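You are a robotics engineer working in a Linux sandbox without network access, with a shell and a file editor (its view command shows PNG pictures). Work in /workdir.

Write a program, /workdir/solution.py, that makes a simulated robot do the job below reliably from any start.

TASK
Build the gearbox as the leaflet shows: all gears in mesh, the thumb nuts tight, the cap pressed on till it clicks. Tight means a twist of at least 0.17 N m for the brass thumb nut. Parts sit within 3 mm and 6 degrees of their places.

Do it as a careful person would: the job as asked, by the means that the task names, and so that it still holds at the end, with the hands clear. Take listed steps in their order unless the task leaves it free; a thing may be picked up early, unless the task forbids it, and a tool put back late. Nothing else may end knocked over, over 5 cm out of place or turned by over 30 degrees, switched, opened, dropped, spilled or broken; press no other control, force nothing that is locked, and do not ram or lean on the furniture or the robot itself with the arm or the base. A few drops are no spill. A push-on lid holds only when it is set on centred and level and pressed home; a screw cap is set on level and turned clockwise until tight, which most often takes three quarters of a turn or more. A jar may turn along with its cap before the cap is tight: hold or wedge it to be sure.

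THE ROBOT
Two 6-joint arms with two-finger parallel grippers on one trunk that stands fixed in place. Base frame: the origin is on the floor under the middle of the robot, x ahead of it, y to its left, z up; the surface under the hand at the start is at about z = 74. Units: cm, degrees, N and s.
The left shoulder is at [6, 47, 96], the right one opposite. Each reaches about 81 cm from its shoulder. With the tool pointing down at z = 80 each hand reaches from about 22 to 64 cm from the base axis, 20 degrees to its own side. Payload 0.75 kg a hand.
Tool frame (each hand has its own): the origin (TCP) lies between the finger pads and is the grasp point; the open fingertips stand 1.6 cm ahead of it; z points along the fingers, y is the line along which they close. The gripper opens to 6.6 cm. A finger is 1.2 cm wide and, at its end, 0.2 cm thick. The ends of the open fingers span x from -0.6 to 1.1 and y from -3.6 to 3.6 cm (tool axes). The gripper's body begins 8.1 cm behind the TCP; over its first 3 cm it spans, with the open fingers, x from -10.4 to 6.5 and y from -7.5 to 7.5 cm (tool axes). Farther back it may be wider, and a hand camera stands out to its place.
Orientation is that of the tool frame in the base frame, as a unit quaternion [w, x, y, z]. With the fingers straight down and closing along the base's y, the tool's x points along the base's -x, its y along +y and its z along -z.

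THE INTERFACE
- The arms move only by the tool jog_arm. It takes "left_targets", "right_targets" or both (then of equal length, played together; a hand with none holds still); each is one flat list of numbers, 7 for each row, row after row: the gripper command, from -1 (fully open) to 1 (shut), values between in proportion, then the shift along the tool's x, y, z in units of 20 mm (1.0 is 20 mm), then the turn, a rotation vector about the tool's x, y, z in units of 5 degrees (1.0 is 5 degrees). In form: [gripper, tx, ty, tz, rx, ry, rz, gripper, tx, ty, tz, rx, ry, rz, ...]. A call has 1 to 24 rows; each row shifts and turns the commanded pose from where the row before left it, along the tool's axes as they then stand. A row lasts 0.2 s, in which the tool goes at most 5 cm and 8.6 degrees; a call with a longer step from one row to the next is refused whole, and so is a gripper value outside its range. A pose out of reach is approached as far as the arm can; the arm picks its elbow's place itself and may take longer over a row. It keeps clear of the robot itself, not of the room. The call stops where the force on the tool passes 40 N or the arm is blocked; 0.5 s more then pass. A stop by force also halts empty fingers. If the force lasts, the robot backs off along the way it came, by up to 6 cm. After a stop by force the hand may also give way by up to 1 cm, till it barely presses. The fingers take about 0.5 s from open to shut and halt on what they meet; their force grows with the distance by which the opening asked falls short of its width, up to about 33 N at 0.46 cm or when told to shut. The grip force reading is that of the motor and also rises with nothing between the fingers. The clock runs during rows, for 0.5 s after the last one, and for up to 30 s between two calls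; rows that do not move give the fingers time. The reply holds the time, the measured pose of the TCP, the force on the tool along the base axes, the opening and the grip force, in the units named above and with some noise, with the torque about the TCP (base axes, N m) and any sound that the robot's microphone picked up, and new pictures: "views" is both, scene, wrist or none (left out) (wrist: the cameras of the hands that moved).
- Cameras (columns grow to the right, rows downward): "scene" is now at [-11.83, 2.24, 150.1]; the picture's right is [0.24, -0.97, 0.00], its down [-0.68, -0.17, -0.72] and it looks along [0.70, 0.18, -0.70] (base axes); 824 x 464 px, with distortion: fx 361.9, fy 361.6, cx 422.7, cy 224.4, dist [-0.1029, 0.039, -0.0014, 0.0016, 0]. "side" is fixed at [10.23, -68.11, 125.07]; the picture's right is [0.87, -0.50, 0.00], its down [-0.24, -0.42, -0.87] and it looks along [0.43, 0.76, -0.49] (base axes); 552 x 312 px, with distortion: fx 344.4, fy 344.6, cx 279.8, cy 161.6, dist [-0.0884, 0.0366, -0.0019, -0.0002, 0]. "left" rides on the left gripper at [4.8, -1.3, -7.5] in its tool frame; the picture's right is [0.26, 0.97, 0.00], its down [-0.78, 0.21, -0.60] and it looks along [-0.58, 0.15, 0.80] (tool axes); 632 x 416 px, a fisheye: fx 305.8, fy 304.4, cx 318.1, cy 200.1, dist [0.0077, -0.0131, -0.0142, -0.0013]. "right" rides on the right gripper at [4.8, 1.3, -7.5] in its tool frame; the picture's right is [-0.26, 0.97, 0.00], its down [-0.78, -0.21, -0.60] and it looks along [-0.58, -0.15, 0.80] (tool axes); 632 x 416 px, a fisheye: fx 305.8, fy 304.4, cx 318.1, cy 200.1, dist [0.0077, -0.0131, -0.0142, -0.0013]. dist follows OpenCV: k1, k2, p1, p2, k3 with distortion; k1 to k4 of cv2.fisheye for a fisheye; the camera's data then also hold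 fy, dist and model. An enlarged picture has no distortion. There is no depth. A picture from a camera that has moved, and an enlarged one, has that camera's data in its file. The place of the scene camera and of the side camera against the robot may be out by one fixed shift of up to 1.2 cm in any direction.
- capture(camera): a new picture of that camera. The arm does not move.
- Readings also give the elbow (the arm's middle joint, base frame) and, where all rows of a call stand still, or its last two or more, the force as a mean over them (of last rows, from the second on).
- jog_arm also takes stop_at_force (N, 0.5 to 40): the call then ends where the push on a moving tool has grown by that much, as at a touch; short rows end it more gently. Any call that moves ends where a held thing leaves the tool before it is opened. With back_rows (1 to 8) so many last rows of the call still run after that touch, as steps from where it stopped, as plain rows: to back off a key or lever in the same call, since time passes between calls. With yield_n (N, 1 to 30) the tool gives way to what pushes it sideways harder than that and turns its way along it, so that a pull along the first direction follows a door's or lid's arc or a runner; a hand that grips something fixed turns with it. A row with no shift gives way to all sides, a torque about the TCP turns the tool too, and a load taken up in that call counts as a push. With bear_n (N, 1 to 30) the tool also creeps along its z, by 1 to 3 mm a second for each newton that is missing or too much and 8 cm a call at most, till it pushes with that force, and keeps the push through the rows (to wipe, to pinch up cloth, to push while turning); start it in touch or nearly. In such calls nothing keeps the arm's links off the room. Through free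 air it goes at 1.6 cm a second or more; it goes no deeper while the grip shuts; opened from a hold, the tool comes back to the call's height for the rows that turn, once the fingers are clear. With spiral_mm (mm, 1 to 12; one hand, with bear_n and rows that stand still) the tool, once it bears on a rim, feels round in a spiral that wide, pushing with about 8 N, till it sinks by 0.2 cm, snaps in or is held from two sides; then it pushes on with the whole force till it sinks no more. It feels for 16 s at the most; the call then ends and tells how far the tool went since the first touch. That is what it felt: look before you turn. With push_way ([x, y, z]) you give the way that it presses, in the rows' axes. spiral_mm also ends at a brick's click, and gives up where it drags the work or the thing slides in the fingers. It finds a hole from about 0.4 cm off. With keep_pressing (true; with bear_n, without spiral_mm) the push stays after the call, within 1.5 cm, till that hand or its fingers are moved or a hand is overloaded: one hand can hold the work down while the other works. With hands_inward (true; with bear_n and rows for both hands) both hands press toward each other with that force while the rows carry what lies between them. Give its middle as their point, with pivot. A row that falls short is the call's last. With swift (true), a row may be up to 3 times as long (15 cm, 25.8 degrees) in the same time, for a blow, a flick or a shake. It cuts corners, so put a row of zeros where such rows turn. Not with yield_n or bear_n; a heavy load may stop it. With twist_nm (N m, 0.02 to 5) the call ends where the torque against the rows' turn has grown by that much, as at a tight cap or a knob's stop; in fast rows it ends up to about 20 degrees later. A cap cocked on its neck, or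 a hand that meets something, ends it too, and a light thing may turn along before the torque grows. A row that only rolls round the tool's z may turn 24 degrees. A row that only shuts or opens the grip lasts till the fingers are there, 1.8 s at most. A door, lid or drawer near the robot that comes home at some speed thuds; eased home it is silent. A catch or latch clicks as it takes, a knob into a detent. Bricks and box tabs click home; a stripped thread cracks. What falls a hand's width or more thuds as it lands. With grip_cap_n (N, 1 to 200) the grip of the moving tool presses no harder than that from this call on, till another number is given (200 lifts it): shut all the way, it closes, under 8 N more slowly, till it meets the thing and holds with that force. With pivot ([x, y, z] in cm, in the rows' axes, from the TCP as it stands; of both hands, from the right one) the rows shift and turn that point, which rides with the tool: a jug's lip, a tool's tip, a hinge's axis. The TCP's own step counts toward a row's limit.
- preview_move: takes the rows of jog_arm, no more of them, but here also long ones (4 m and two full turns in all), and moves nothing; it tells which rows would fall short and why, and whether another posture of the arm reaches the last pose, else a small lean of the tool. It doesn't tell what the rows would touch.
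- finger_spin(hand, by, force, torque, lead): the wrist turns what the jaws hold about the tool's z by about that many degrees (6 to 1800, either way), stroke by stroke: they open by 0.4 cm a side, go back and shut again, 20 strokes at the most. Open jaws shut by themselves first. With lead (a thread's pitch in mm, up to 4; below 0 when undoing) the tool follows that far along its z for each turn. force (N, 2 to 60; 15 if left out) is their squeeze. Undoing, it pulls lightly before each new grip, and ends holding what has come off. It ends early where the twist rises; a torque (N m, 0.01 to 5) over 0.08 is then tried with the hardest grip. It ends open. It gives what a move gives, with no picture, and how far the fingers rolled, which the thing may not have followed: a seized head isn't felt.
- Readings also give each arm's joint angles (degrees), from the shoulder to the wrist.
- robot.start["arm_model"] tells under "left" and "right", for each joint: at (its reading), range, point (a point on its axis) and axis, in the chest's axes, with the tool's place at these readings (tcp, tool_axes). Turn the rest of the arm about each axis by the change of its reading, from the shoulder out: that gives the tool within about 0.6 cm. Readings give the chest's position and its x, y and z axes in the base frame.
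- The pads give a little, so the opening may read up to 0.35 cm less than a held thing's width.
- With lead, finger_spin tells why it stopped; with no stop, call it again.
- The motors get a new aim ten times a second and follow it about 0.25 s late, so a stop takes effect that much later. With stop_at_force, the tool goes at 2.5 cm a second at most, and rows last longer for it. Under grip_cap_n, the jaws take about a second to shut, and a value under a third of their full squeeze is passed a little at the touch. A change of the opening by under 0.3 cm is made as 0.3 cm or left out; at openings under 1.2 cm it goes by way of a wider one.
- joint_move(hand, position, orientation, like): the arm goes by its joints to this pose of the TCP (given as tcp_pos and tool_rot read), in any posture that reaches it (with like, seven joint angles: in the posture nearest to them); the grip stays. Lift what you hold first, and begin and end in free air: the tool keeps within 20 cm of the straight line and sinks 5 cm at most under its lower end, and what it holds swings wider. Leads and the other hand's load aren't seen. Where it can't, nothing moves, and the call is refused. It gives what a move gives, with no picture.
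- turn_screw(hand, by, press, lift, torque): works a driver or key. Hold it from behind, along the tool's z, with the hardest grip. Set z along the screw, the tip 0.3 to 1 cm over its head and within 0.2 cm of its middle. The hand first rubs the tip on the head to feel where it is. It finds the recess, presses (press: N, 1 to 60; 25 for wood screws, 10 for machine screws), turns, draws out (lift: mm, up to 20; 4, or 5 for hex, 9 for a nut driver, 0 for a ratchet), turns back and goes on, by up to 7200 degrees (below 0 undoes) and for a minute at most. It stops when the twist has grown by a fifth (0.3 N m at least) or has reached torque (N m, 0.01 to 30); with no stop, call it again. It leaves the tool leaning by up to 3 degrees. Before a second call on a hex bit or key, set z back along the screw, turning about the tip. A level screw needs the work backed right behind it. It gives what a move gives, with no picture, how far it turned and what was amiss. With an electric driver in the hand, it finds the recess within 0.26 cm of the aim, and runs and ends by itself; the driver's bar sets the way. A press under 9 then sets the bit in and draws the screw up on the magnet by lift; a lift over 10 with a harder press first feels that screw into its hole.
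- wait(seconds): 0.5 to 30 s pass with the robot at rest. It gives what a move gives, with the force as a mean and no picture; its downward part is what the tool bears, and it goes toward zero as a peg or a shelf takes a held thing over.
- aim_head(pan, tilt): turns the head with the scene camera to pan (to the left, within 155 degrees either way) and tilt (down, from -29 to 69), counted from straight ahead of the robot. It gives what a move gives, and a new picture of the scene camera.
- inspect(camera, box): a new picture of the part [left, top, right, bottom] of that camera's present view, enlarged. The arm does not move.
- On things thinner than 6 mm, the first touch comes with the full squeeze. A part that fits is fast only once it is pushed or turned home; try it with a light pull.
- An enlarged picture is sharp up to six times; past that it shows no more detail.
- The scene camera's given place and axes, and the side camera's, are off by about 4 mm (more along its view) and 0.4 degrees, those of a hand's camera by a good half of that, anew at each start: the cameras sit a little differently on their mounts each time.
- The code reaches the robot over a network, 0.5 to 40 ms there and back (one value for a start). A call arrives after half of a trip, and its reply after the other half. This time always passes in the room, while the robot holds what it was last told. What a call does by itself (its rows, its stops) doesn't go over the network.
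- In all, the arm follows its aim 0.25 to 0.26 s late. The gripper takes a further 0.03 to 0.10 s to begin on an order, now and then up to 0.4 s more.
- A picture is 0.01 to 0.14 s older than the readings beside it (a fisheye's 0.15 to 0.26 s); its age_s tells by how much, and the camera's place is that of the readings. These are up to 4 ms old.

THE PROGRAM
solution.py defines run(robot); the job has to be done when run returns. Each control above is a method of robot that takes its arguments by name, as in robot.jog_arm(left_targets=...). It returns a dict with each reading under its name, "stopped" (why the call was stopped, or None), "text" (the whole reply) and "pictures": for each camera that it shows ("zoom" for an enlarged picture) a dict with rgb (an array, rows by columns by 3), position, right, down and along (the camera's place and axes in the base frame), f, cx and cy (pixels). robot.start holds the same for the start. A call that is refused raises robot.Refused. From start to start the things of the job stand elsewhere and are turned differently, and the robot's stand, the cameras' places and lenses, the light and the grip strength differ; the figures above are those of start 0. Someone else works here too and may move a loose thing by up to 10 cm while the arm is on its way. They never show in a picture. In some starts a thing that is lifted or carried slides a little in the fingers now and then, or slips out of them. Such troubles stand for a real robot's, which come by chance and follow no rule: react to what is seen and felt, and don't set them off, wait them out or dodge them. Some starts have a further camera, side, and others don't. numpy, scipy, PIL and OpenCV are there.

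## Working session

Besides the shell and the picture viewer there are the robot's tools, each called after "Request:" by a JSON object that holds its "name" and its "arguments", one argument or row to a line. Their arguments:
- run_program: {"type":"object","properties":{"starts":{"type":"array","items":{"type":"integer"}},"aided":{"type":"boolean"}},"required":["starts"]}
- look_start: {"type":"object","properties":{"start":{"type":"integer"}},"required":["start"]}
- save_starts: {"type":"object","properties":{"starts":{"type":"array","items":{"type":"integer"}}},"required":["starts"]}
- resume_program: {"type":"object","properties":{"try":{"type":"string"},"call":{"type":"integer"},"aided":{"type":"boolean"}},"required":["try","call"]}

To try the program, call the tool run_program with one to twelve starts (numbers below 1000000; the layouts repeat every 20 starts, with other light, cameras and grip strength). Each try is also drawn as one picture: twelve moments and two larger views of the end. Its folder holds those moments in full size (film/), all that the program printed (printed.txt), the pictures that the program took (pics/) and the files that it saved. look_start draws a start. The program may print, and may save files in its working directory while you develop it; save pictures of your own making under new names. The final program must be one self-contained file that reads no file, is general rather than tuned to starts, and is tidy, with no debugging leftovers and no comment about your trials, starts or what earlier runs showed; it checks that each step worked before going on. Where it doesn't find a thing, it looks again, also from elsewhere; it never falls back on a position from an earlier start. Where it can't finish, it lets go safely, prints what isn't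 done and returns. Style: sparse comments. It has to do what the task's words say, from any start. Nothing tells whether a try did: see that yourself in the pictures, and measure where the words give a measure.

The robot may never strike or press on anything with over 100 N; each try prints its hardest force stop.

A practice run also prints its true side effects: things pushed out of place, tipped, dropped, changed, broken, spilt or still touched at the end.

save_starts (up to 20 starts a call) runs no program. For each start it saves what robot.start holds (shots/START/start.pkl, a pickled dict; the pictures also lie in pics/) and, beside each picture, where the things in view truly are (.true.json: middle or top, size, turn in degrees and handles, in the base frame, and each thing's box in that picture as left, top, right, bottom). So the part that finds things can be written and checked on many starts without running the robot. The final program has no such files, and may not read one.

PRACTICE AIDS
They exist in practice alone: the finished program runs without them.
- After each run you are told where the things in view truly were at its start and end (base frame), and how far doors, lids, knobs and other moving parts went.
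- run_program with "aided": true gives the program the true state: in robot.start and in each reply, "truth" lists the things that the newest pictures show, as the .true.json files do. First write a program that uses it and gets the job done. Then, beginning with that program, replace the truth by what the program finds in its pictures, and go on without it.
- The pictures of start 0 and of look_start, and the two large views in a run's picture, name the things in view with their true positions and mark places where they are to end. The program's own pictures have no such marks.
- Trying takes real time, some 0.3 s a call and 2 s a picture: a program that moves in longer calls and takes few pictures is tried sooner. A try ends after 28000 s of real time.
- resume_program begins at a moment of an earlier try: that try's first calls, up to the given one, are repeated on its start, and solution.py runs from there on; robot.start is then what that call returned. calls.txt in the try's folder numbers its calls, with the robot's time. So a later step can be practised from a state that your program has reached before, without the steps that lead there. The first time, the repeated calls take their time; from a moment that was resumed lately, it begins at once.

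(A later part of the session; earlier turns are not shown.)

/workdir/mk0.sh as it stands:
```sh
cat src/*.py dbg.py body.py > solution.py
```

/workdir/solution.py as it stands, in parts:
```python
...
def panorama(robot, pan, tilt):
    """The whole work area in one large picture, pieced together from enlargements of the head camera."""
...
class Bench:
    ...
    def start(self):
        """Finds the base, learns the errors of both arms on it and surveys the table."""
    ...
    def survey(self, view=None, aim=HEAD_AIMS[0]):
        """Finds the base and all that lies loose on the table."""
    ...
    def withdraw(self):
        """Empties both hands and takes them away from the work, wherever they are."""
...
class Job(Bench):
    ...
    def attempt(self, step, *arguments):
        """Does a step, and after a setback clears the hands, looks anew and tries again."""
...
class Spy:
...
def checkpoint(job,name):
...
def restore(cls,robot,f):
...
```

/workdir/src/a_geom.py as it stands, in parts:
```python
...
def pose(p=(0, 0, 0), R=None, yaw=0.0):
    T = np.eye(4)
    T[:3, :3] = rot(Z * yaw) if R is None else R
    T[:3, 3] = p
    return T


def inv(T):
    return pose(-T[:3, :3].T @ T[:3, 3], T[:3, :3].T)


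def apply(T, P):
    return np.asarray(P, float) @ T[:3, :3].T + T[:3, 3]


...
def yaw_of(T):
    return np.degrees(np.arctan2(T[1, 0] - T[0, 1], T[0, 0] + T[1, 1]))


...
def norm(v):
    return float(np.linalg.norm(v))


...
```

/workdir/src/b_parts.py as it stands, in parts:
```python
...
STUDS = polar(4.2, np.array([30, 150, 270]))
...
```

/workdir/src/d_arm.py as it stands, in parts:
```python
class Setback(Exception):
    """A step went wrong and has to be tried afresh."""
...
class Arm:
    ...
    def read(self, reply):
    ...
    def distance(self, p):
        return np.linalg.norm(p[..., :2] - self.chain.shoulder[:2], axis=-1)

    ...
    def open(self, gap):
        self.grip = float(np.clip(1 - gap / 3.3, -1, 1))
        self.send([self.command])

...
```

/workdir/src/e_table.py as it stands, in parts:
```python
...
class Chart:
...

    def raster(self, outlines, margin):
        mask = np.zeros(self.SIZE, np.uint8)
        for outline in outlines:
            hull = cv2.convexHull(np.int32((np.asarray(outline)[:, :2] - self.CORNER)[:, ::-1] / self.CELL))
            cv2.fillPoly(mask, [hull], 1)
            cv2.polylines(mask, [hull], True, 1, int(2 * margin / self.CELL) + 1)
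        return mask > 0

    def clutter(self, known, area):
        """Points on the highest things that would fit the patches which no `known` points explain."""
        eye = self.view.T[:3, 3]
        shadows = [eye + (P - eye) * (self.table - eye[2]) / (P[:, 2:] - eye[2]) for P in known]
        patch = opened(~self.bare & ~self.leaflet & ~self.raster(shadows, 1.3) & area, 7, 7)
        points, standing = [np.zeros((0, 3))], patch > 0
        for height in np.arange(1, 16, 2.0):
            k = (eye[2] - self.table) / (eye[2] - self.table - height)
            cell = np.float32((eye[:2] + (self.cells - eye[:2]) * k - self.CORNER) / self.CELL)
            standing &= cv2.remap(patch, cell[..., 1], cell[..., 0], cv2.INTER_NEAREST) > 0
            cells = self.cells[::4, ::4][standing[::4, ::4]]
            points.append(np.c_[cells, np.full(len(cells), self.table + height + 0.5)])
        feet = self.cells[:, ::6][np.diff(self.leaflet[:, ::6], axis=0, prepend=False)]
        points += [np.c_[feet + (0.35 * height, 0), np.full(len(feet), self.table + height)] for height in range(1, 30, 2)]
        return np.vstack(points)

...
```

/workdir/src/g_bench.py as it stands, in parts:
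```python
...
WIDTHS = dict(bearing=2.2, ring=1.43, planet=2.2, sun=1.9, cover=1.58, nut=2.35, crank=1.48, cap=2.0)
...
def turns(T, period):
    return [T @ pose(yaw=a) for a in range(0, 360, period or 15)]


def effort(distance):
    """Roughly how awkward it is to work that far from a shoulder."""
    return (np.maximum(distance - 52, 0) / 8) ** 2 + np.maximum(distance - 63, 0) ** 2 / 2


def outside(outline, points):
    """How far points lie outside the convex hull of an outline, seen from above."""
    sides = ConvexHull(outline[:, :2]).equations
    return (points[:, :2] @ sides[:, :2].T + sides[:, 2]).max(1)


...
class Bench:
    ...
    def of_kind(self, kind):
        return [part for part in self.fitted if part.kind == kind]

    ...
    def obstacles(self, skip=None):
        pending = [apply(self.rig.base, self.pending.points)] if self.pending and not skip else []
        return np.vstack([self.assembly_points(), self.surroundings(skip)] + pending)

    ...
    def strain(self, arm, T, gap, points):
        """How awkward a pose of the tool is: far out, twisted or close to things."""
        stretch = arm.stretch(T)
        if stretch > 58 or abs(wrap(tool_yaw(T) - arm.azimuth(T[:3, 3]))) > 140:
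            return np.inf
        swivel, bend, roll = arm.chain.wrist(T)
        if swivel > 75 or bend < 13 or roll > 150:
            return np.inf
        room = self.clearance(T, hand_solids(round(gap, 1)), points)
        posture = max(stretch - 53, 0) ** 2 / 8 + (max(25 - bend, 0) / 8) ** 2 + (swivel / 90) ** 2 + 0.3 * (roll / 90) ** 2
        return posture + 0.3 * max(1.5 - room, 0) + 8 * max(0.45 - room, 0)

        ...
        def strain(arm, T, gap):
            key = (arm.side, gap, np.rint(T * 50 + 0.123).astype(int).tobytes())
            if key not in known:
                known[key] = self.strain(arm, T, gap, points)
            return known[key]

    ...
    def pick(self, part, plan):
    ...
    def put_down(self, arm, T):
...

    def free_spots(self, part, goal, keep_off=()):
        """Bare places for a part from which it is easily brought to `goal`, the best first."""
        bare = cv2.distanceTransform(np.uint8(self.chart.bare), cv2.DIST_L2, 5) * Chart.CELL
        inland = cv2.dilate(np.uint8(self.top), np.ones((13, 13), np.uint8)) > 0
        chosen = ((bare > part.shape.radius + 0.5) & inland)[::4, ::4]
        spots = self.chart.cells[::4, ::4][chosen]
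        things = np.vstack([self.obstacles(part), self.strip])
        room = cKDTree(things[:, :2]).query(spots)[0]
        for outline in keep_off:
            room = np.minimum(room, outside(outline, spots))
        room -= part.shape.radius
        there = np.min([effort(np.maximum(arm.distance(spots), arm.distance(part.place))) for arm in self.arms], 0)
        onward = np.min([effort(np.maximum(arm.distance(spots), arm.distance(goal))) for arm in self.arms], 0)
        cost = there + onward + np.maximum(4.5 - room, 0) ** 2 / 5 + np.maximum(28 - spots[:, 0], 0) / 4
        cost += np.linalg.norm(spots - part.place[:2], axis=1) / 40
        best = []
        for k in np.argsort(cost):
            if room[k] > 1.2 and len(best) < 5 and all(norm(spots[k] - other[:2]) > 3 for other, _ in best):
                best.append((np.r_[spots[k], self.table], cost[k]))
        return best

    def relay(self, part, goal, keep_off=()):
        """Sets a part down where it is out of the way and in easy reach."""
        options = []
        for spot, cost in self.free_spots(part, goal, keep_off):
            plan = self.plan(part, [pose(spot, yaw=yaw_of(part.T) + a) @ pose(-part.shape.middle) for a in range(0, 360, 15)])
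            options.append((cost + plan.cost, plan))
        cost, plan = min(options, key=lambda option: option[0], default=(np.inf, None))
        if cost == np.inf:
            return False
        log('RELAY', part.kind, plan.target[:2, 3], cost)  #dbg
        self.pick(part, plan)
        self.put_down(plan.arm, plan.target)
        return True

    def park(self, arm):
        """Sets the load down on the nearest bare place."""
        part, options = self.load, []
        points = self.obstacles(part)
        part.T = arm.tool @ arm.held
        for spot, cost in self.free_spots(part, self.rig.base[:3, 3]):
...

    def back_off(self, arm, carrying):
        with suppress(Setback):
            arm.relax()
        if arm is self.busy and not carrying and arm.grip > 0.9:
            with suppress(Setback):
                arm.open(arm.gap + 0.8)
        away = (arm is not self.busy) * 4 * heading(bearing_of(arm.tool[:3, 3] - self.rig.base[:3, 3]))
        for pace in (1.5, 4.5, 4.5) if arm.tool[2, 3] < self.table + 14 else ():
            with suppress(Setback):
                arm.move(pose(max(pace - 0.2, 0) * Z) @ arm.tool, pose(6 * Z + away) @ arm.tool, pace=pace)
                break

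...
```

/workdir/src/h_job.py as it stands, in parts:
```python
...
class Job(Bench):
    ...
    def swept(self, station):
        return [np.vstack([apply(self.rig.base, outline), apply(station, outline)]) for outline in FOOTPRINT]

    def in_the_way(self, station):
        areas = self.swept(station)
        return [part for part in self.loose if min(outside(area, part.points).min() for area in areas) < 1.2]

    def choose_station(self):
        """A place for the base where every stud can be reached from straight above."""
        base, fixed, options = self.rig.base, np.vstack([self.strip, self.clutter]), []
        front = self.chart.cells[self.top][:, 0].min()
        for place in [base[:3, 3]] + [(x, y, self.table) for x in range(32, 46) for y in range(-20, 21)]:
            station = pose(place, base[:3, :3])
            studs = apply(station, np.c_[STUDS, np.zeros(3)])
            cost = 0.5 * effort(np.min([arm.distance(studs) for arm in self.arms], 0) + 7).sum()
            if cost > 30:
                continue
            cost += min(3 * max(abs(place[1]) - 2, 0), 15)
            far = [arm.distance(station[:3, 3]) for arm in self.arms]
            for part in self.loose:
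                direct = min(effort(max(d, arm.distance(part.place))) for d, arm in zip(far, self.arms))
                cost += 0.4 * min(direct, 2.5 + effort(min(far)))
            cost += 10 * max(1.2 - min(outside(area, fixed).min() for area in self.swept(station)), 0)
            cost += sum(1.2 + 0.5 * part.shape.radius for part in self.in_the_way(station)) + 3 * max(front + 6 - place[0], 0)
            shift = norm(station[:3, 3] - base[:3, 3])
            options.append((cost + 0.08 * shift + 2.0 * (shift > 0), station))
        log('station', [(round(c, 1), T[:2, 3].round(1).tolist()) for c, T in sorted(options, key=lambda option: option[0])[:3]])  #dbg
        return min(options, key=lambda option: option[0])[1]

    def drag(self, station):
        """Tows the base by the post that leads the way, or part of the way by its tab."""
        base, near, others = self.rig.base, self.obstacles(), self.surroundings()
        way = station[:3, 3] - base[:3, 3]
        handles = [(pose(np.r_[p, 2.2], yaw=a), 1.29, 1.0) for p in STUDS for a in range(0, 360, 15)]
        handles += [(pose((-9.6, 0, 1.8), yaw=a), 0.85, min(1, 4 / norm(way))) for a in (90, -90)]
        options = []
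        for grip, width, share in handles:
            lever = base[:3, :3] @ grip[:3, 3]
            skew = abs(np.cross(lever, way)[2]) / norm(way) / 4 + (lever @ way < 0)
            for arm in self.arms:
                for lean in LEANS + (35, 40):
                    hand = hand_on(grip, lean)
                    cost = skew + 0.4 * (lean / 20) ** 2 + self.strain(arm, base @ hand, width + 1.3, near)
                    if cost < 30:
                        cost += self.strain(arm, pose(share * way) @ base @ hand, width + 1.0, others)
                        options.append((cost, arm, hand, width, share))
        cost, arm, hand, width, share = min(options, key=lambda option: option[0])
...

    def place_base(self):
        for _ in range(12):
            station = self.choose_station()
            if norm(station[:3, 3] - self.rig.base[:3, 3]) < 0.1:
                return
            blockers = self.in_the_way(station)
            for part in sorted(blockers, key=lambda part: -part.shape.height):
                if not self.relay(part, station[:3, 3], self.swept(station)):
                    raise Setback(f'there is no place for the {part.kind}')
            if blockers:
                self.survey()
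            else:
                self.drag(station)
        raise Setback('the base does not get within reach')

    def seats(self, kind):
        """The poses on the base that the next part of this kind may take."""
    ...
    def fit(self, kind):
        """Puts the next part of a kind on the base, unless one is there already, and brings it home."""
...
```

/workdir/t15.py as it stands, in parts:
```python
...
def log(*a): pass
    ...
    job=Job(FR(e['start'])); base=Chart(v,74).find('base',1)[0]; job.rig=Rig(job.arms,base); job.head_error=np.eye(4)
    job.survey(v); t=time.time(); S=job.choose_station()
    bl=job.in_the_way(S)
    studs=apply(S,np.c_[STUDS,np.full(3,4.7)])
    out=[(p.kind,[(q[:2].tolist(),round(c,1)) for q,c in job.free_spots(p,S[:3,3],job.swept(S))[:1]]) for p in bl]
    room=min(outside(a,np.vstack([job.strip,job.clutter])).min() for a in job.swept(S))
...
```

View /workdir/v/lay.png

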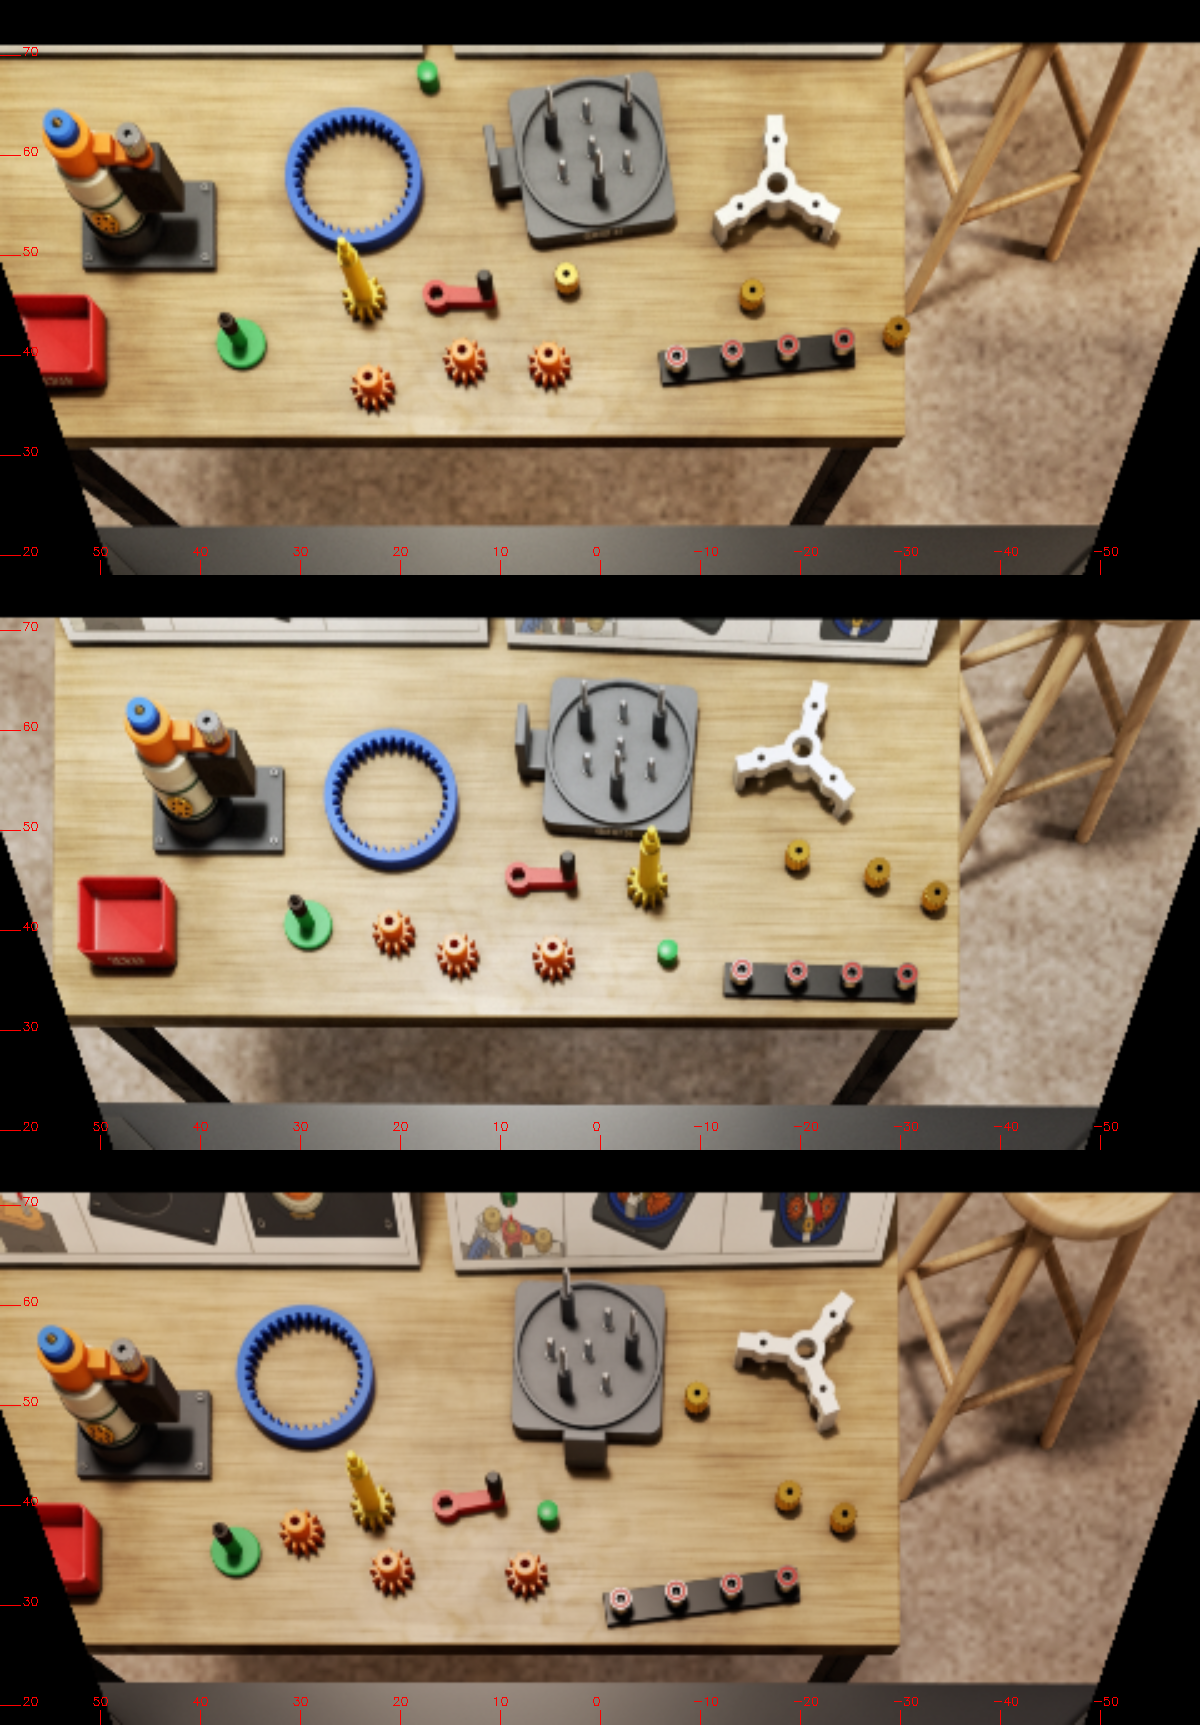

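```bash
cd /workdir; python3 - <<'E'
p='src/g_bench.py'; s=open(p).read()
a=s.index("    def free_spots(self"); b=s.index("    def back_off(self")
new='''    def free_spots(self, part, goal, keep_off=()):
        """Bare places from which a part is easily brought to `goal`, the best first, as a cost and the poses that fit."""
        chart, shape, cells = self.chart, part.shape, self.chart.cells.reshape(-1, 2)
        room = cKDTree(np.vstack([self.obstacles(part), self.strip])[:, :2]).query(cells, distance_upper_bound=5)[0]
        room = np.min([room] + [outside(outline, cells) for outline in keep_off], 0).reshape(chart.SIZE)
        usable = cv2.erode(np.uint8(chart.bare), np.ones((5, 5), np.uint8)) & cv2.dilate(np.uint8(self.top), np.ones((25, 25), np.uint8))
        room = np.where(usable, room, 0)
        spots = chart.cells[::4, ::4][room[::4, ::4] > 1.2]
        ways = [pose(yaw=yaw_of(part.T) + a) @ pose(-shape.middle) for a in range(0, 360, 15)]
        outline = shape.points[ConvexHull(shape.points[:, :2]).vertices] - shape.middle
        area = np.vstack([outline * k for k in (0.35, 0.7, 1)]) + shape.middle
        rooms = np.array([chart.at(room, spots[:, None] + apply(T, area)[:, :2]).min(1) for T in ways])
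        there = np.min([effort(np.maximum(arm.distance(spots), arm.distance(part.place))) for arm in self.arms], 0)
        onward = np.min([effort(np.maximum(arm.distance(spots), arm.distance(goal))) for arm in self.arms], 0)
        cost = there + onward + np.maximum(4.5 - rooms.max(0), 0) ** 2 / 5 + np.maximum(28 - spots[:, 0], 0) / 4
        cost += np.linalg.norm(spots - part.place[:2], axis=1) / 40
        best, chosen = [], []
        for k in np.argsort(cost):
            if rooms[:, k].max() > 1.0 and len(best) < 5 and all(norm(spots[k] - other) > 3 for other in chosen):
                least = max(1.0, min(rooms[:, k].max() - 1, 2.5))
                best.append((cost[k], [pose(np.r_[spots[k], self.table]) @ T for T, r in zip(ways, rooms[:, k]) if r > least]))
                chosen.append(spots[k])
        return best

    def relay(self, part, goal, keep_off=()):
        """Sets a part down where it is out of the way and in easy reach."""
        options = [(cost, self.plan(part, targets)) for cost, targets in self.free_spots(part, goal, keep_off)]
        cost, plan = min([(cost + plan.cost, plan) for cost, plan in options], key=cheapest, default=(np.inf, None))
        if cost > 30:
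            return False
        log('RELAY', part.kind, plan.target[:2, 3], cost)  #dbg
        self.pick(part, plan)
        self.put_down(plan.arm, plan.target)
        return True

    def park(self, arm):
        """Sets the load down on the nearest bare place."""
        part, points = self.load, self.obstacles(self.load)
        part.T = arm.tool @ arm.held
        options = [(cost + self.strain(arm, T @ inv(arm.held), arm.gap + 1, points), T)
                   for cost, targets in self.free_spots(part, self.rig.base[:3, 3]) for T in targets]
        cost, T = min(options, key=cheapest, default=(np.inf, None))
        if cost == np.inf:
            raise Setback(f'there is no place for the {part.kind}')
        self.put_down(arm, T)

'''
s=s[:a]+new+s[b:]
s=s.replace('''def outside(outline, points):''','''def cheapest(option):
    return option[0]


def outside(outline, points):''')
s=s.replace("if stretch > 58 or","if stretch > 59 or")
open(p,'w').write(s)
p='src/e_table.py'; s=open(p).read()
s=s.replace('''    def raster(self''','''    def at(self, grid, points):
        cell = np.rint((points - self.CORNER) / self.CELL).astype(int).clip(0, np.array(self.SIZE) - 1)
        return grid[cell[..., 0], cell[..., 1]]

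    def raster(self''')
open(p,'w').write(s)
p='src/h_job.py'; s=open(p).read()
s=s.replace("key=lambda option: option[0]","key=cheapest")
a=s.index("    def choose_station(self"); b=s.index("    def drag(self")
s=s[:a]+'''    def choose_station(self, anew):
        """A place for the base between the arms, where every stud can be reached from straight above."""
        base, fixed, options = self.rig.base, np.vstack([self.strip, self.clutter]), []
        front = self.chart.cells[self.top][:, 0].min()
        for place in [base[:3, 3]] + [(x, y, self.table) for x in range(32, 46) for y in range(-12, 13)]:
            station = pose(place, base[:3, :3])
            studs = np.min([arm.distance(apply(station, np.c_[STUDS, np.zeros(3)])) for arm in self.arms], 0)
            cost = 0.5 * effort(studs + 7).sum() + max(studs.max() - 56, 0) ** 2 + min(3 * max(abs(place[1]) - 2, 0), 15)
            shift = norm(station[:3, 3] - base[:3, 3])
            if anew and shift < 2:
                continue
            far = [arm.distance(station[:3, 3]) for arm in self.arms]
            for part in self.loose:
                direct = min(effort(max(d, arm.distance(part.place))) for d, arm in zip(far, self.arms))
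                cost += 0.4 * min(direct, 2.5 + effort(min(far)))
            cost += 10 * max(0.8 - min(outside(area, fixed).min() for area in self.swept(station)), 0)
            cost += sum(1.2 + 0.5 * part.shape.radius for part in self.in_the_way(station)) + 3 * max(front + 6 - place[0], 0)
            options.append((cost + 0.08 * shift + 3.0 * (shift > 0), station))
        log('station', [(round(c, 1), T[:2, 3].round(1).tolist()) for c, T in sorted(options, key=cheapest)[:3]])  #dbg
        return min(options, key=cheapest)[1]

'''+s[b:]
s=s.replace('''    def place_base(self):
        for _ in range(12):
            station = self.choose_station()
''','''    def place_base(self, anew=False):
        for _ in range(12):
            station = self.choose_station(anew)
''').replace('''            else:
                self.drag(station)
''','''            else:
                self.drag(station)
                anew = False
''')
s=s.replace('''        options = []
        for grip, width, share in handles:''','''        handles += [(sun.T @ grip, WIDTHS['sun'], 1.0) for sun in self.of_kind('sun') for grip in turns(pose(4.6 * Z), 0)]
        options = []
        for grip, width, share in handles:''').replace("(lever @ way < 0)","(lever @ way < -norm(way))")
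s=s.replace('"""Tows the base by the post that leads the way, or part of the way by its tab."""','"""Tows the base by the post that leads the way or by the sun\'s shaft, or part of the way by its tab."""')
open(p,'w').write(s)
s=open('t15.py').read()
s=s.replace("job.choose_station()","job.choose_station(False)").replace("[(q[:2].tolist(),round(c,1)) for q,c in job.free_spots","[(q[0][:2,3].round().tolist(),round(c,1),len(q)) for c,q in job.free_spots")
s=s.replace("    bl=job","    if s==118: c=job.clutter; print(c[(c[:,2]<76)&(abs(c[:,1])<15)&(c[:,0]<63)].round(0).tolist(), job.strip[:8].round(1).tolist(),time.time()-t)\n    bl=job")
open('t15.py','w').write(s)
E
(python3 t15.py 108 111 102 103 > v/t15a.txt 2>&1 &) ; timeout 560 python3 t15.py 118 100 116 105 > v/t15b.txt 2>&1; sleep 5; cat v/t15a.txt v/t15b.txt | cut -c1-600
```

```text
(108, ([58.,  1.]), -82, '->', ([39.,  5.]), 'studs', ([57.6, 51.4, 51.5]), 'room 1.0', [((5.2), 167), ((2.5), 167), ((11.7), 95)], [('crank', [([42.0, 28.0], (0.6), 4)]), ('planet', [([46.0, 29.0], (1.7), 24)]), ('planet', [([46.0, 29.0], (1.5), 24)]), ('nut', [([46.0, 30.0], (1.6), 24)])])
(111, ([57., -2.]), -94, '->', ([39.,  0.]), 'studs', ([55.5, 56.1, 54.8]), 'room 3.9', [((3.5), 167), ((2.9), 143), ((3.5), 95)], [('sun', [([43.0, -14.0], (1.2), 24)]), ('crank', [([43.0, 16.0], (1.7), 5)]), ('planet', [([44.0, 14.0], (1.7), 24)]), ('cap', [([43.0, -14.0], (0.7), 24)])])
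(102, ([51.,  3.]), -90, '->', ([41.,  0.]), 'studs', ([57.1, 57. , 56.2]), 'room 1.1', [((3.0), 143), ((3.1), 167), ((5.2), 95)], [('crank', [([29.0, 1.0], (1.5), 4)]), ('planet', [([31.0, 22.0], (1.2), 24)])])
(103, ([53.,  1.]), -89, '->', ([37.,  3.]), 'studs', ([57.1, 52.1, 51.6]), 'room 0.8', [((3.3), 119), ((3.0), 119), ((3.7), 95)], [('sun', [([37.0, 22.0], (0.6), 24)]), ('crank', [([40.0, 22.0], (0.2), 20)]), ('planet', [([35.0, 20.0], (0.2), 24)]), ('cap', [([48.0, -12.0], (1.1), 24)])])
[[43.0, 0.0, 76.0], [43.0, 1.0, 76.0], [43.0, 2.0, 76.0], [63.0, 10.0, 75.0], [63.0, 12.0, 75.0], [63.0, 14.0, 75.0]] [[32.2, -7.5, 74.4], [31.5, -5.9, 74.4], [29.9, -5.2, 74.4], [28.3, -5.9, 74.4], [27.6, -7.5, 74.4], [28.3, -9.1, 74.4], [29.9, -9.8, 74.4], [31.5, -9.1, 74.4]] 0.7286591529846191
(118, ([53.,  1.]), -2, '->', ([ 45., -12.]), 'studs', ([56.5, 51.4, 49.6]), 'room -1.6', [((2.6), 167), ((41.9), 143), ((2.4), 167)], [('cover', [([31.0, 11.0], (7.2), 3)]), ('nut', [([44.0, -27.0], (1.0), 24)]), ('nut', [([43.0, -27.0], (0.3), 24)])])
(100, ([52.,  2.]), -104, '->', ([38.,  2.]), 'studs', ([55.9, 54.6, 52.1]), 'room 0.9', [((3.0), 167), ((2.9), 167), ((3.2), 95)], [('planet', [([28.0, 12.0], (0.8), 24)]), ('nut', [([46.0, 17.0], (0.6), 24)])])
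(116, ([53.,  2.]), -92, '->', ([41.,  1.]), 'studs', ([57.7, 56.5, 55.2]), 'room 0.9', [((2.8), 167), ((2.7), 143), ((5.5), 95)], [('crank', [([38.0, 19.0], (0.6), 11)]), ('planet', [([34.0, 18.0], (1.6), 24)]), ('planet', [([32.0, 15.0], (0.7), 24)])])
(105, ([47.,  3.]), -79, '->', ([39.,  1.]), 'studs', ([57.3, 54.3, 55. ]), 'room 0.7', [((2.8), 167), ((3.0), 143), ((8.5), 95)], [('nut', [([41.0, 18.0], (0.6), 24)])])
```

```bash
cd /workdir; python3 - <<'E'
p='src/e_table.py'; s=open(p).read()
s=s.replace("shadows = [eye + (P - eye) * (self.table - eye[2]) / (P[:, 2:] - eye[2]) for P in known]","shadows = [np.vstack([P, eye + (P - eye) * (self.table - eye[2]) / (P[:, 2:] - eye[2])]) for P in known]")
open(p,'w').write(s)
E
timeout 560 python3 t15.py 118 | cut -c1-600; cat > body.py <<'E'
_run=run
def run(robot):
    robot=Spy(robot)
    if robot.start['t']<1: return _run(robot)
    job=restore(Job,robot,'/workdir/runs/028_start105/cp_0527_cover.pkl')
    job.head_error=job.head@inv(panorama(robot,0,55).T); job.survey()
    try:
        for kind in ['nut','crank','cap']:
            job.attempt(job.fit,kind); checkpoint(job,kind)
    except Setback as e: log('GIVE UP',e)
    job.withdraw()
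E
sh mk0.sh; python3 -m pyflakes solution.py 2>/dev/null | head
```

```text
[[63.0, 10.0, 75.0], [63.0, 12.0, 75.0], [63.0, 14.0, 75.0]] [[32.2, -7.5, 74.4], [31.5, -5.9, 74.4], [29.9, -5.2, 74.4], [28.3, -5.9, 74.4], [27.6, -7.5, 74.4], [28.3, -9.1, 74.4], [29.9, -9.8, 74.4], [31.5, -9.1, 74.4]] 0.7266230583190918
(118, ([53.,  1.]), -2, '->', ([40.,  2.]), 'studs', ([57.2, 52.5, 56.1]), 'room 0.6', [((2.4), 167), ((3.5), 95), ((2.6), 119)], [('crank', [([45.0, 18.0], (0.5), 20)]), ('planet', [([47.0, 16.0], (0.7), 24)]), ('cap', [([46.0, 15.0], (0.6), 24)])])
```

Request:
{"name": "resume_program", "arguments": {
  "try": "028_start105",
  "call": 527,
  "aided": true
}}

```text
start 105: the program ran to its end; ended at 1198 s after 483 calls; force stops 0; side effects: none; picture: runs/036_start105/film.png
truly, at the start (base frame, cm): gearbox base middle [46.5, 4.8, 76.9], turned -79.0 degrees; skate bearing middle [28.3, 2.7, 75.5], turned -100.0 degrees; skate bearing middle [27.3, -2.6, 75.5], turned -100.0 degrees; skate bearing middle [26.4, -7.9, 75.5], turned -100.0 degrees; skate bearing middle [25.4, -13.2, 75.5], turned -100.0 degrees; ring gear middle [49.1, 29.8, 74.6], turned 5.0 degrees; planet gear middle [27.0, 32.9, 75.1], turned -46.0 degrees; planet gear middle [26.5, 25.7, 75.1], turned -102.0 degrees; planet gear middle [26.7, 18.5, 75.1], turned -90.0 degrees; sun gear middle [35.4, 31.1, 77.6], turned 40.0 degrees; three-armed cover middle [43.0, -15.1, 75.1], turned 26.0 degrees; hand crank middle [34.3, 17.7, 75.7], turned -92.0 degrees; brass thumb nut middle [52.5, 18.7, 74.8], turned -65.0 degrees; brass thumb nut middle [28.8, 9.0, 74.8], turned 90.0 degrees; brass thumb nut middle [34.0, 10.5, 74.8], turned -117.0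 degrees; shaft cap middle [54.3, -9.7, 74.7], turned 152.0 degrees
truly, at the end (base frame, cm): gearbox base middle [41.1, 1.1, 76.9], turned -86.0 degrees; skate bearing middle [39.6, -3.5, 75.7], turned -155.0 degrees; ring gear middle [41.2, -0.3, 75.8], turned -86.0 degrees; planet gear middle [39.6, -3.6, 76.5], turned -11.0 degrees; planet gear middle [44.8, 0.0, 76.5], turned -71.0 degrees; planet gear middle [39.1, 2.7, 76.5], turned -161.0 degrees; sun gear middle [41.2, -0.2, 78.9], turned 4.0 degrees; three-armed cover middle [42.0, -1.4, 77.6], turned 34.0 degrees; hand crank middle [39.8, 1.8, 82.2], turned 124.0 degrees; brass thumb nut middle [52.5, 18.7, 74.8], turned -65.0 degrees; brass thumb nut middle [28.8, 9.0, 74.8], turned 90.0 degrees; brass thumb nut middle [43.0, 3.5, 79.5], turned -165.0 degrees; shaft cap middle [41.1, -0.1, 82.6], turned 148.0 degrees; burnt nozzle middle [30.0, 40.5, 76.4], turned -90.0 degrees; steel thumb nut middle [41.5, 45.9, 82.6], turned -90.0 degrees; nozzle stand middle [30.0, 40.5, 75.2], turned -90.0 degrees
setback: the base is not where it was
setback: the fingers do not get down
nut tightened to 0.28 N m
setback: the crank is not on its seat
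setback: the cap does not go in
setback: the cap is not on its seat
setback: the cap is not on its seat
setback: the cap is not on its seat
setback: the cap is not on its seat
setback: the cap is not on its seat
```

```bash
cd /workdir; grep -v -E "^[0-9]+ [0-9]+     ?(line|lower)" runs/036_start105/log.txt | cut -c1-220 | head -170
```

```text
534 538  travel right [ 20. -40. 105.] level 83.8
542 544  find_base 0.62 0.62 [-0.02 -0.07 -0.    0.    0.01  0.11] [-0.02 -0.07 -0.    0.    0.01  0.11]
542 544 survey [('crank', [33.9, 19.6]), ('cap', [54.0, -9.9]), ('nut', [33.6, 10.2]), ('nut', [28.5, 8.6]), ('nut', [52.1, 18.4])]
542 544 plan nut 0.39
542 544 PICK nut [33.59 10.19 74.06] cost 0.39 left lean 7.0 stretch 43.65 53.59
542 544  travel left [33.66 10.12 80.49] level 80.5
545 556  spot nut 0.56 [ 0.06  0.07  0.04  0.01 -0.    0.  ]
553 563  dip [ 0.47 -0.17  0.51]
554 564  gap 2.24 [ 0.57 -0.12  0.33]
555 565  travel left [41.1   3.49 84.27] level 80.9
558 568  hand nut 0.6 2.24 [-0.02  0.    0.04 -0.35  0.08  0.04]
560 568  base 0.45 [0.02 0.04 0.16]
568 577  dip [-0.12 -0.91 -1.18]
574 582  base 0.53 [ 0.07  0.01 -0.49]
574 582  measure nut 0.58 [ 0.    0.01  0.59  0.08 -0.05  0.  ]
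574 582   TRUE brass thumb nut [41.5, 4.0, 80.1] -136.0 tilt 0 [79.3, 80.9]
574 582 STEADY 4.33 left (-160, -17) [34.94 -7.25 75.37] 38.0 [54.95 46.65 25.89]
574 582  travel left [41.14  3.7  85.77] level 85.2
577 593  base 0.53 [-0.    0.01 -0.08]
580 598  base 0.58 [-0.   -0.01  0.08]
586 607  dip [-0.4  -1.24  0.27]
587 608  gap 2.3 [-0.42 -1.06  0.05]
588 609  travel right [ 33.22 -12.23  82.36] level 82.4
599 624  stroke 2.27 0.06 [41.23  3.66 81.22] [-2.1, -1.3, 17.6]
601 629  stroke 2.3 0.05 [41.31  3.63 81.08] [-1.8, -2.9, 18.8]
603 633  stroke 2.27 0.07 [41.28  3.66 81.16] [-1.5, -1.7, 18.6]
605 638  stroke 2.24 0.06 [41.25  3.67 81.14] [4.4, 2.4, 16.2]
607 642  stroke 2.3 0.07 [41.27  3.67 81.16] [-0.8, -0.5, 16.2]
609 647  stroke 2.3 0.06 [41.24  3.69 81.17] [0.0, -1.3, 16.6]
611 652  stroke 2.24 0.04 [41.26  3.68 81.15] [-0.3, 0.2, 17.1]
613 656  stroke 2.27 0.03 [41.33  3.64 81.25] [0.1, -1.4, 16.6]
615 661  stroke 2.3 0.08 [41.32  3.64 81.27] [-0.9, -1.1, 16.4]
617 666  stroke 2.27 0.07 [41.33  3.64 81.26] [0.4, -0.5, 17.3]
619 670  stroke 2.24 0.06 [41.35  3.63 81.24] [0.5, 0.7, 15.5]
621 675  stroke 2.27 0.06 [41.33  3.65 81.2 ] [-0.2, 0.1, 17.3]
623 680  stroke 2.3 0.09 [41.39  3.61 81.32] [0.6, -1.1, 15.0]
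625 684  stroke 2.24 0.0 [41.39  3.61 81.27] [0.2, -0.1, 16.3]
627 689  stroke 2.27 0.07 [41.34  3.64 81.17] [-0.1, 0.4, 17.4]
629 695   STOPPED jog_arm stopped in row 6 (left hand): the held thing left the tool; the commanded pose is now the measured one
634 699  base None [0. 0. 0.]
634 699 SETBACK the base is not where it was
636 705  travel right [ 20. -40. 105.] level 83.0
640 712  travel left [ 20.  40. 105.] level 88.4
649 717  find_base 0.6 0.61 [ 0.93 -0.32 -0.    0.03 -0.01 -5.81] [ 0.92 -0.32 -0.    0.02 -0.01 -6.06]
649 717 survey [('crank', [30.4, 26.1]), ('cap', [53.9, -9.9]), ('nut', [28.5, 8.6]), ('nut', [52.1, 18.4])]
649 717  travel left [42.43  3.31 85.86] level 85.9
652 728  base 0.55 [ 0.12  0.11 -0.45]
652 728  measure nut 0.59 [ 0.    0.01 -0.02  0.05 -0.03 -0.  ]
652 728   TRUE brass thumb nut [42.9, 3.5, 79.5] -164.0 tilt 0 [78.7, 80.3]
652 728 STEADY 6.43 left (-160, -17) [35.24 -6.9  75.4 ] 38.0 [54.46 46.97 25.  ]
652 728  travel left [42.61  3.31 85.8 ] level 85.8
655 742  base 0.54 [-0.04 -0.03  0.16]
658 746  base 0.58 [ 0.02 -0.04 -0.08]
664 754  dip [ 0.14 -1.79  1.88]
665 756  gap 2.27 [ 0.07 -1.66  1.19]
666 756  travel right [ 33.09 -11.67  82.41] level 82.4
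680 771  base 0.53 [ 0.14 -0.11 -0.6 ]
689 781  dip [ 2.26 -3.84  6.5 ]
689 781 SETBACK the fingers do not get down
691 784  travel right [ 20. -40. 105.] level 81.3
695 791  travel left [ 20.  40. 105.] level 87.3
704 796  find_base 0.6 0.6 [-0.2   0.    0.    0.01 -0.01  0.08] [-0.2   0.    0.    0.01 -0.01  0.08]
704 796 survey [('crank', [30.3, 26.1]), ('cap', [53.9, -9.9]), ('nut', [28.4, 8.6]), ('nut', [52.0, 18.4])]
704 796  travel left [42.74  3.21 85.32] level 85.3
707 808  base 0.55 [ 0.02  0.12 -0.26]
707 808  measure nut 0.6 [ 0.    0.   -0.03  0.12  0.03 -0.  ]
707 808   TRUE brass thumb nut [43.0, 3.5, 79.5] -165.0 tilt 0 [78.7, 80.3]
707 808 STEADY 6.61 left (-160, 7) [35.3  -6.88 75.47] 38.0 [69.73 31.36 22.32]
707 808  travel left [42.8   3.23 85.87] level 85.3
710 818  base 0.54 [-0.02 -0.01  0.18]
713 823  base 0.57 [ 0.02 -0.11  0.07]
717 830  dip [-0.08 -0.08  0.15]
718 831  gap 2.24 [-0.06 -0.1   3.39]
719 832  travel right [ 31.43 -10.86  82.44] level 82.4
732 846  base 0.53 [ 0.09  0.04 -0.53]
738 854  dip [-0.61  0.1  -0.84]
739 855  gap 2.27 [-0.62  0.11 -1.02]
753 866  twist 0.01 [0.   0.19 0.07 0.04 0.12 0.14 0.22 0.34] 2.27 23.0 [2.2, 4.0, 13.4]
756 869  travel right [ 20. -40. 105.] level 81.9
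761 876  base 0.55 [-0.14  0.06  0.62]
761 876  measure nut 0.64 [ 0.01  0.01 -0.02 -0.23 -0.21 -0.  ]
761 876   TRUE brass thumb nut [43.0, 3.5, 79.5] -165.0 tilt 0 [78.7, 80.3]
761 876 plan crank 1.26
761 876 PICK crank [30.31 26.1  74.18] cost 1.26 left lean 14.0 stretch 35.97 53.04
761 876  travel left [29.75 23.67 80.52] level 80.5
764 885  spot crank 0.75 [ 0.27 -0.02 -0.   -0.1   0.01 -0.72]
771 891  dip [ 1.53 -0.93  0.81]
772 892  gap 1.43 [ 1.49 -0.71  0.47]
773 893  travel left [38.66  0.46 86.22] level 86.8
776 898  hand crank 0.66 1.43 [ 0.07 -0.05 -0.04  0.27  0.47  0.55]
778 899  base 0.59 [-0.03 -0.04 -0.09]
778 899  measure sun 0.5 [-0.    0.   -0.   -0.03 -0.06 -3.39]
785 907  dip [0.15 0.91 0.2 ]
796 917  base 0.56 [ 0.01  0.02 -0.01]
796 917  measure crank 0.34 [ 0.01 -0.03 -0.    0.38  0.21  1.09]
796 917   TRUE hand crank [38.8, 0.9, 82.5] 152.0 tilt 16 [79.9, 85.1]
796 917 SETBACK the crank is not on its seat
799 925  travel left [ 20.  40. 105.] level 92.7
808 930  find_base 0.53 0.53 [-0.17 -0.03  0.    0.   -0.01  0.32] [-0.17 -0.03  0.    0.   -0.01  0.32]
808 930 survey [('cap', [53.9, -9.9]), ('nut', [28.4, 8.6]), ('nut', [52.0, 18.4])]
808 930  travel left [38.75  0.58 87.22] level 87.2
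811 942  base 0.56 [-0.02 -0.02  0.06]
811 942  measure crank 0.35 [-0.01 -0.02  0.15  0.01 -0.84 -0.15]
811 942   TRUE hand crank [38.8, 0.9, 82.5] 152.0 tilt 16 [79.9, 85.1]
811 942 plan cap 0.81
811 942 PICK cap [53.86 -9.9  74.18] cost 0.81 right lean 20.0 stretch 53.62 51.49
811 942  travel left [ 20.  40. 105.] level 87.5
812 949  travel right [ 53.67 -10.09  80.68] level 80.7
815 954  spot cap 0.83 [ 0.13 -0.05 -0.1   0.08 -0.07 -0.  ]
822 960  dip [ 0.59 -0.28  1.65]
823 961  gap 1.88 [ 0.03 -0.99  1.55]
824 962  travel right [40.7  -0.88 87.23] level 77.2
827 965  hand cap 0.76 1.88 [ 0.04  0.01 -0.02 -0.13 -0.44  0.03]
829 966  base 0.5 [ 0.08 -0.01  0.27]
829 966  measure sun 0.34 [ 0.01  0.01  0.   -0.58 -0.14  3.37]
833 973  dip [ 2.75 -1.21 -0.32]
837 977  NOT IN
841 979  hand cap 0.72 1.88 [-0.    0.02 -0.03 -1.86  0.64 -0.41]
843 980  base 0.5 [ 0.04 -0.01  0.12]
843 980  measure sun 0.31 [ 0.    0.01  0.   -0.04  0.39  3.53]
847 987  dip [ 3.05 -2.33 -0.37]
851 991  NOT IN
855 994  hand cap 0.74 1.88 [ 0.02  0.   -0.03 -0.68  1.34 -0.91]
857 995  base 0.5 [ 0.01 -0.01 -0.08]
857 995  measure sun 0.3 [0.   0.01 0.   0.02 0.37 3.85]
864 1004  dip [ 2.76 -0.66 -0.26]
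868 1008  NOT IN
872 1010  hand cap 0.77 1.88 [ 0.02 -0.   -0.02  0.06  1.66  0.06]
874 1011  base 0.49 [0.02 0.03 0.04]
874 1011  measure sun 0.32 [ 0.01  0.01  0.   -0.36 -0.27  3.66]
882 1021  dip [-0.19 -1.4  -0.21]
886 1025  NOT IN
890 1027  hand cap 0.78 1.88 [ 0.01  0.   -0.02  0.31  0.97  1.12]
892 1028  base 0.49 [-0.   -0.01  0.01]
892 1028  measure sun 0.4 [ 0.    0.02  0.   -0.52 -0.2   4.19]
895 1034  dip [ 0.49 -0.71 -0.6 ]
899 1038  NOT IN
901 1040 SETBACK the cap does not go in
904 1043  travel right [ 50.68 -12.17  78.25] level 78.2
907 1046  hand cap 0.76 1.88 [-0.01 -0.    0.01  0.59 -0.06  1.06]
914 1054  travel right [ 20. -40. 105.] level 80.9
923 1060  find_base 0.53 0.53 [-0.31 -0.01  0.    0.   -0.   -0.16] [-0.31 -0.01  0.    0.   -0.   -0.17]
923 1060 survey [('cap', [50.8, -11.9]), ('nut', [28.4, 8.6]), ('nut', [52.0, 18.4])]
923 1060 plan cap 0.52
923 1060 PICK cap [ 50.82 -11.9   74.2 ] cost 0.52 right lean 14.0 stretch 52.1 53.76
923 1060  travel right [ 50.75 -11.97  80.68] level 80.7
926 1072  spot cap 0.78 [ 0.25 -0.06 -0.11 -0.01 -0.06  0.  ]
929 1074  dip [ 0.74 -1.09 -2.68]
930 1076  gap 1.9 [ 1.   -1.41 -2.69]
931 1077  travel right [41.03 -0.65 86.81] level 77.5
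934 1080  hand cap 0.75 1.9 [-0.04 -0.01  0.01  0.33 -0.1  -0.07]
936 1080  base 0.5 [0.02 0.   0.1 ]
936 1080  measure sun 0.34 [ 0.01  0.01  0.    0.24 -0.49 -0.18]
944 1090  dip [-0.08  0.45 -1.94]
950 1095  base 0.54 [ 0.03 -0.01 -0.06]
950 1095  measure cap 0.17 [ 0.01 -0.02  0.55  0.2   0.05 -0.  ]
950 1095   TRUE shaft cap [41.1, -0.1, 82.6] 148.0 tilt 7 [81.7, 83.5]
950 1095 SETBACK the cap is not on its seat
952 1100  travel right [ 20. -40. 105.] level 88.3
961 1106  find_base 0.53 0.53 [-0.35 -0.01  0.    0.   -0.   -0.19] [-0.35 -0.01  0.    0.   -0.   -0.18]
961 1106 survey [('nut', [28.4, 8.6]), ('nut', [52.0, 18.4])]
961 1106  travel right [41.06 -0.66 88.37] level 88.4
964 1118  base 0.53 [-0.02 -0.03  0.  ]
964 1118  measure cap 0.18 [ 0.01 -0.01  0.31 -0.04 -0.05 -0.  ]
964 1118   TRUE shaft cap [41.1, -0.1, 82.6] 148.0 tilt 7 [81.7, 83.5]
964 1118 SETBACK the cap is not on its seat
966 1124  travel right [ 20. -40. 105.] level 88.6
975 1130  find_base 0.53 0.53 [-0.33  0.01  0.   -0.01 -0.   -0.4 ] [-0.33  0.02  0.    0.   -0.   -0.2 ]
975 1130 survey [('nut', [28.4, 8.6]), ('nut', [52.0, 18.4])]
975 1130  travel right [41.04 -0.68 88.37] level 88.4
```

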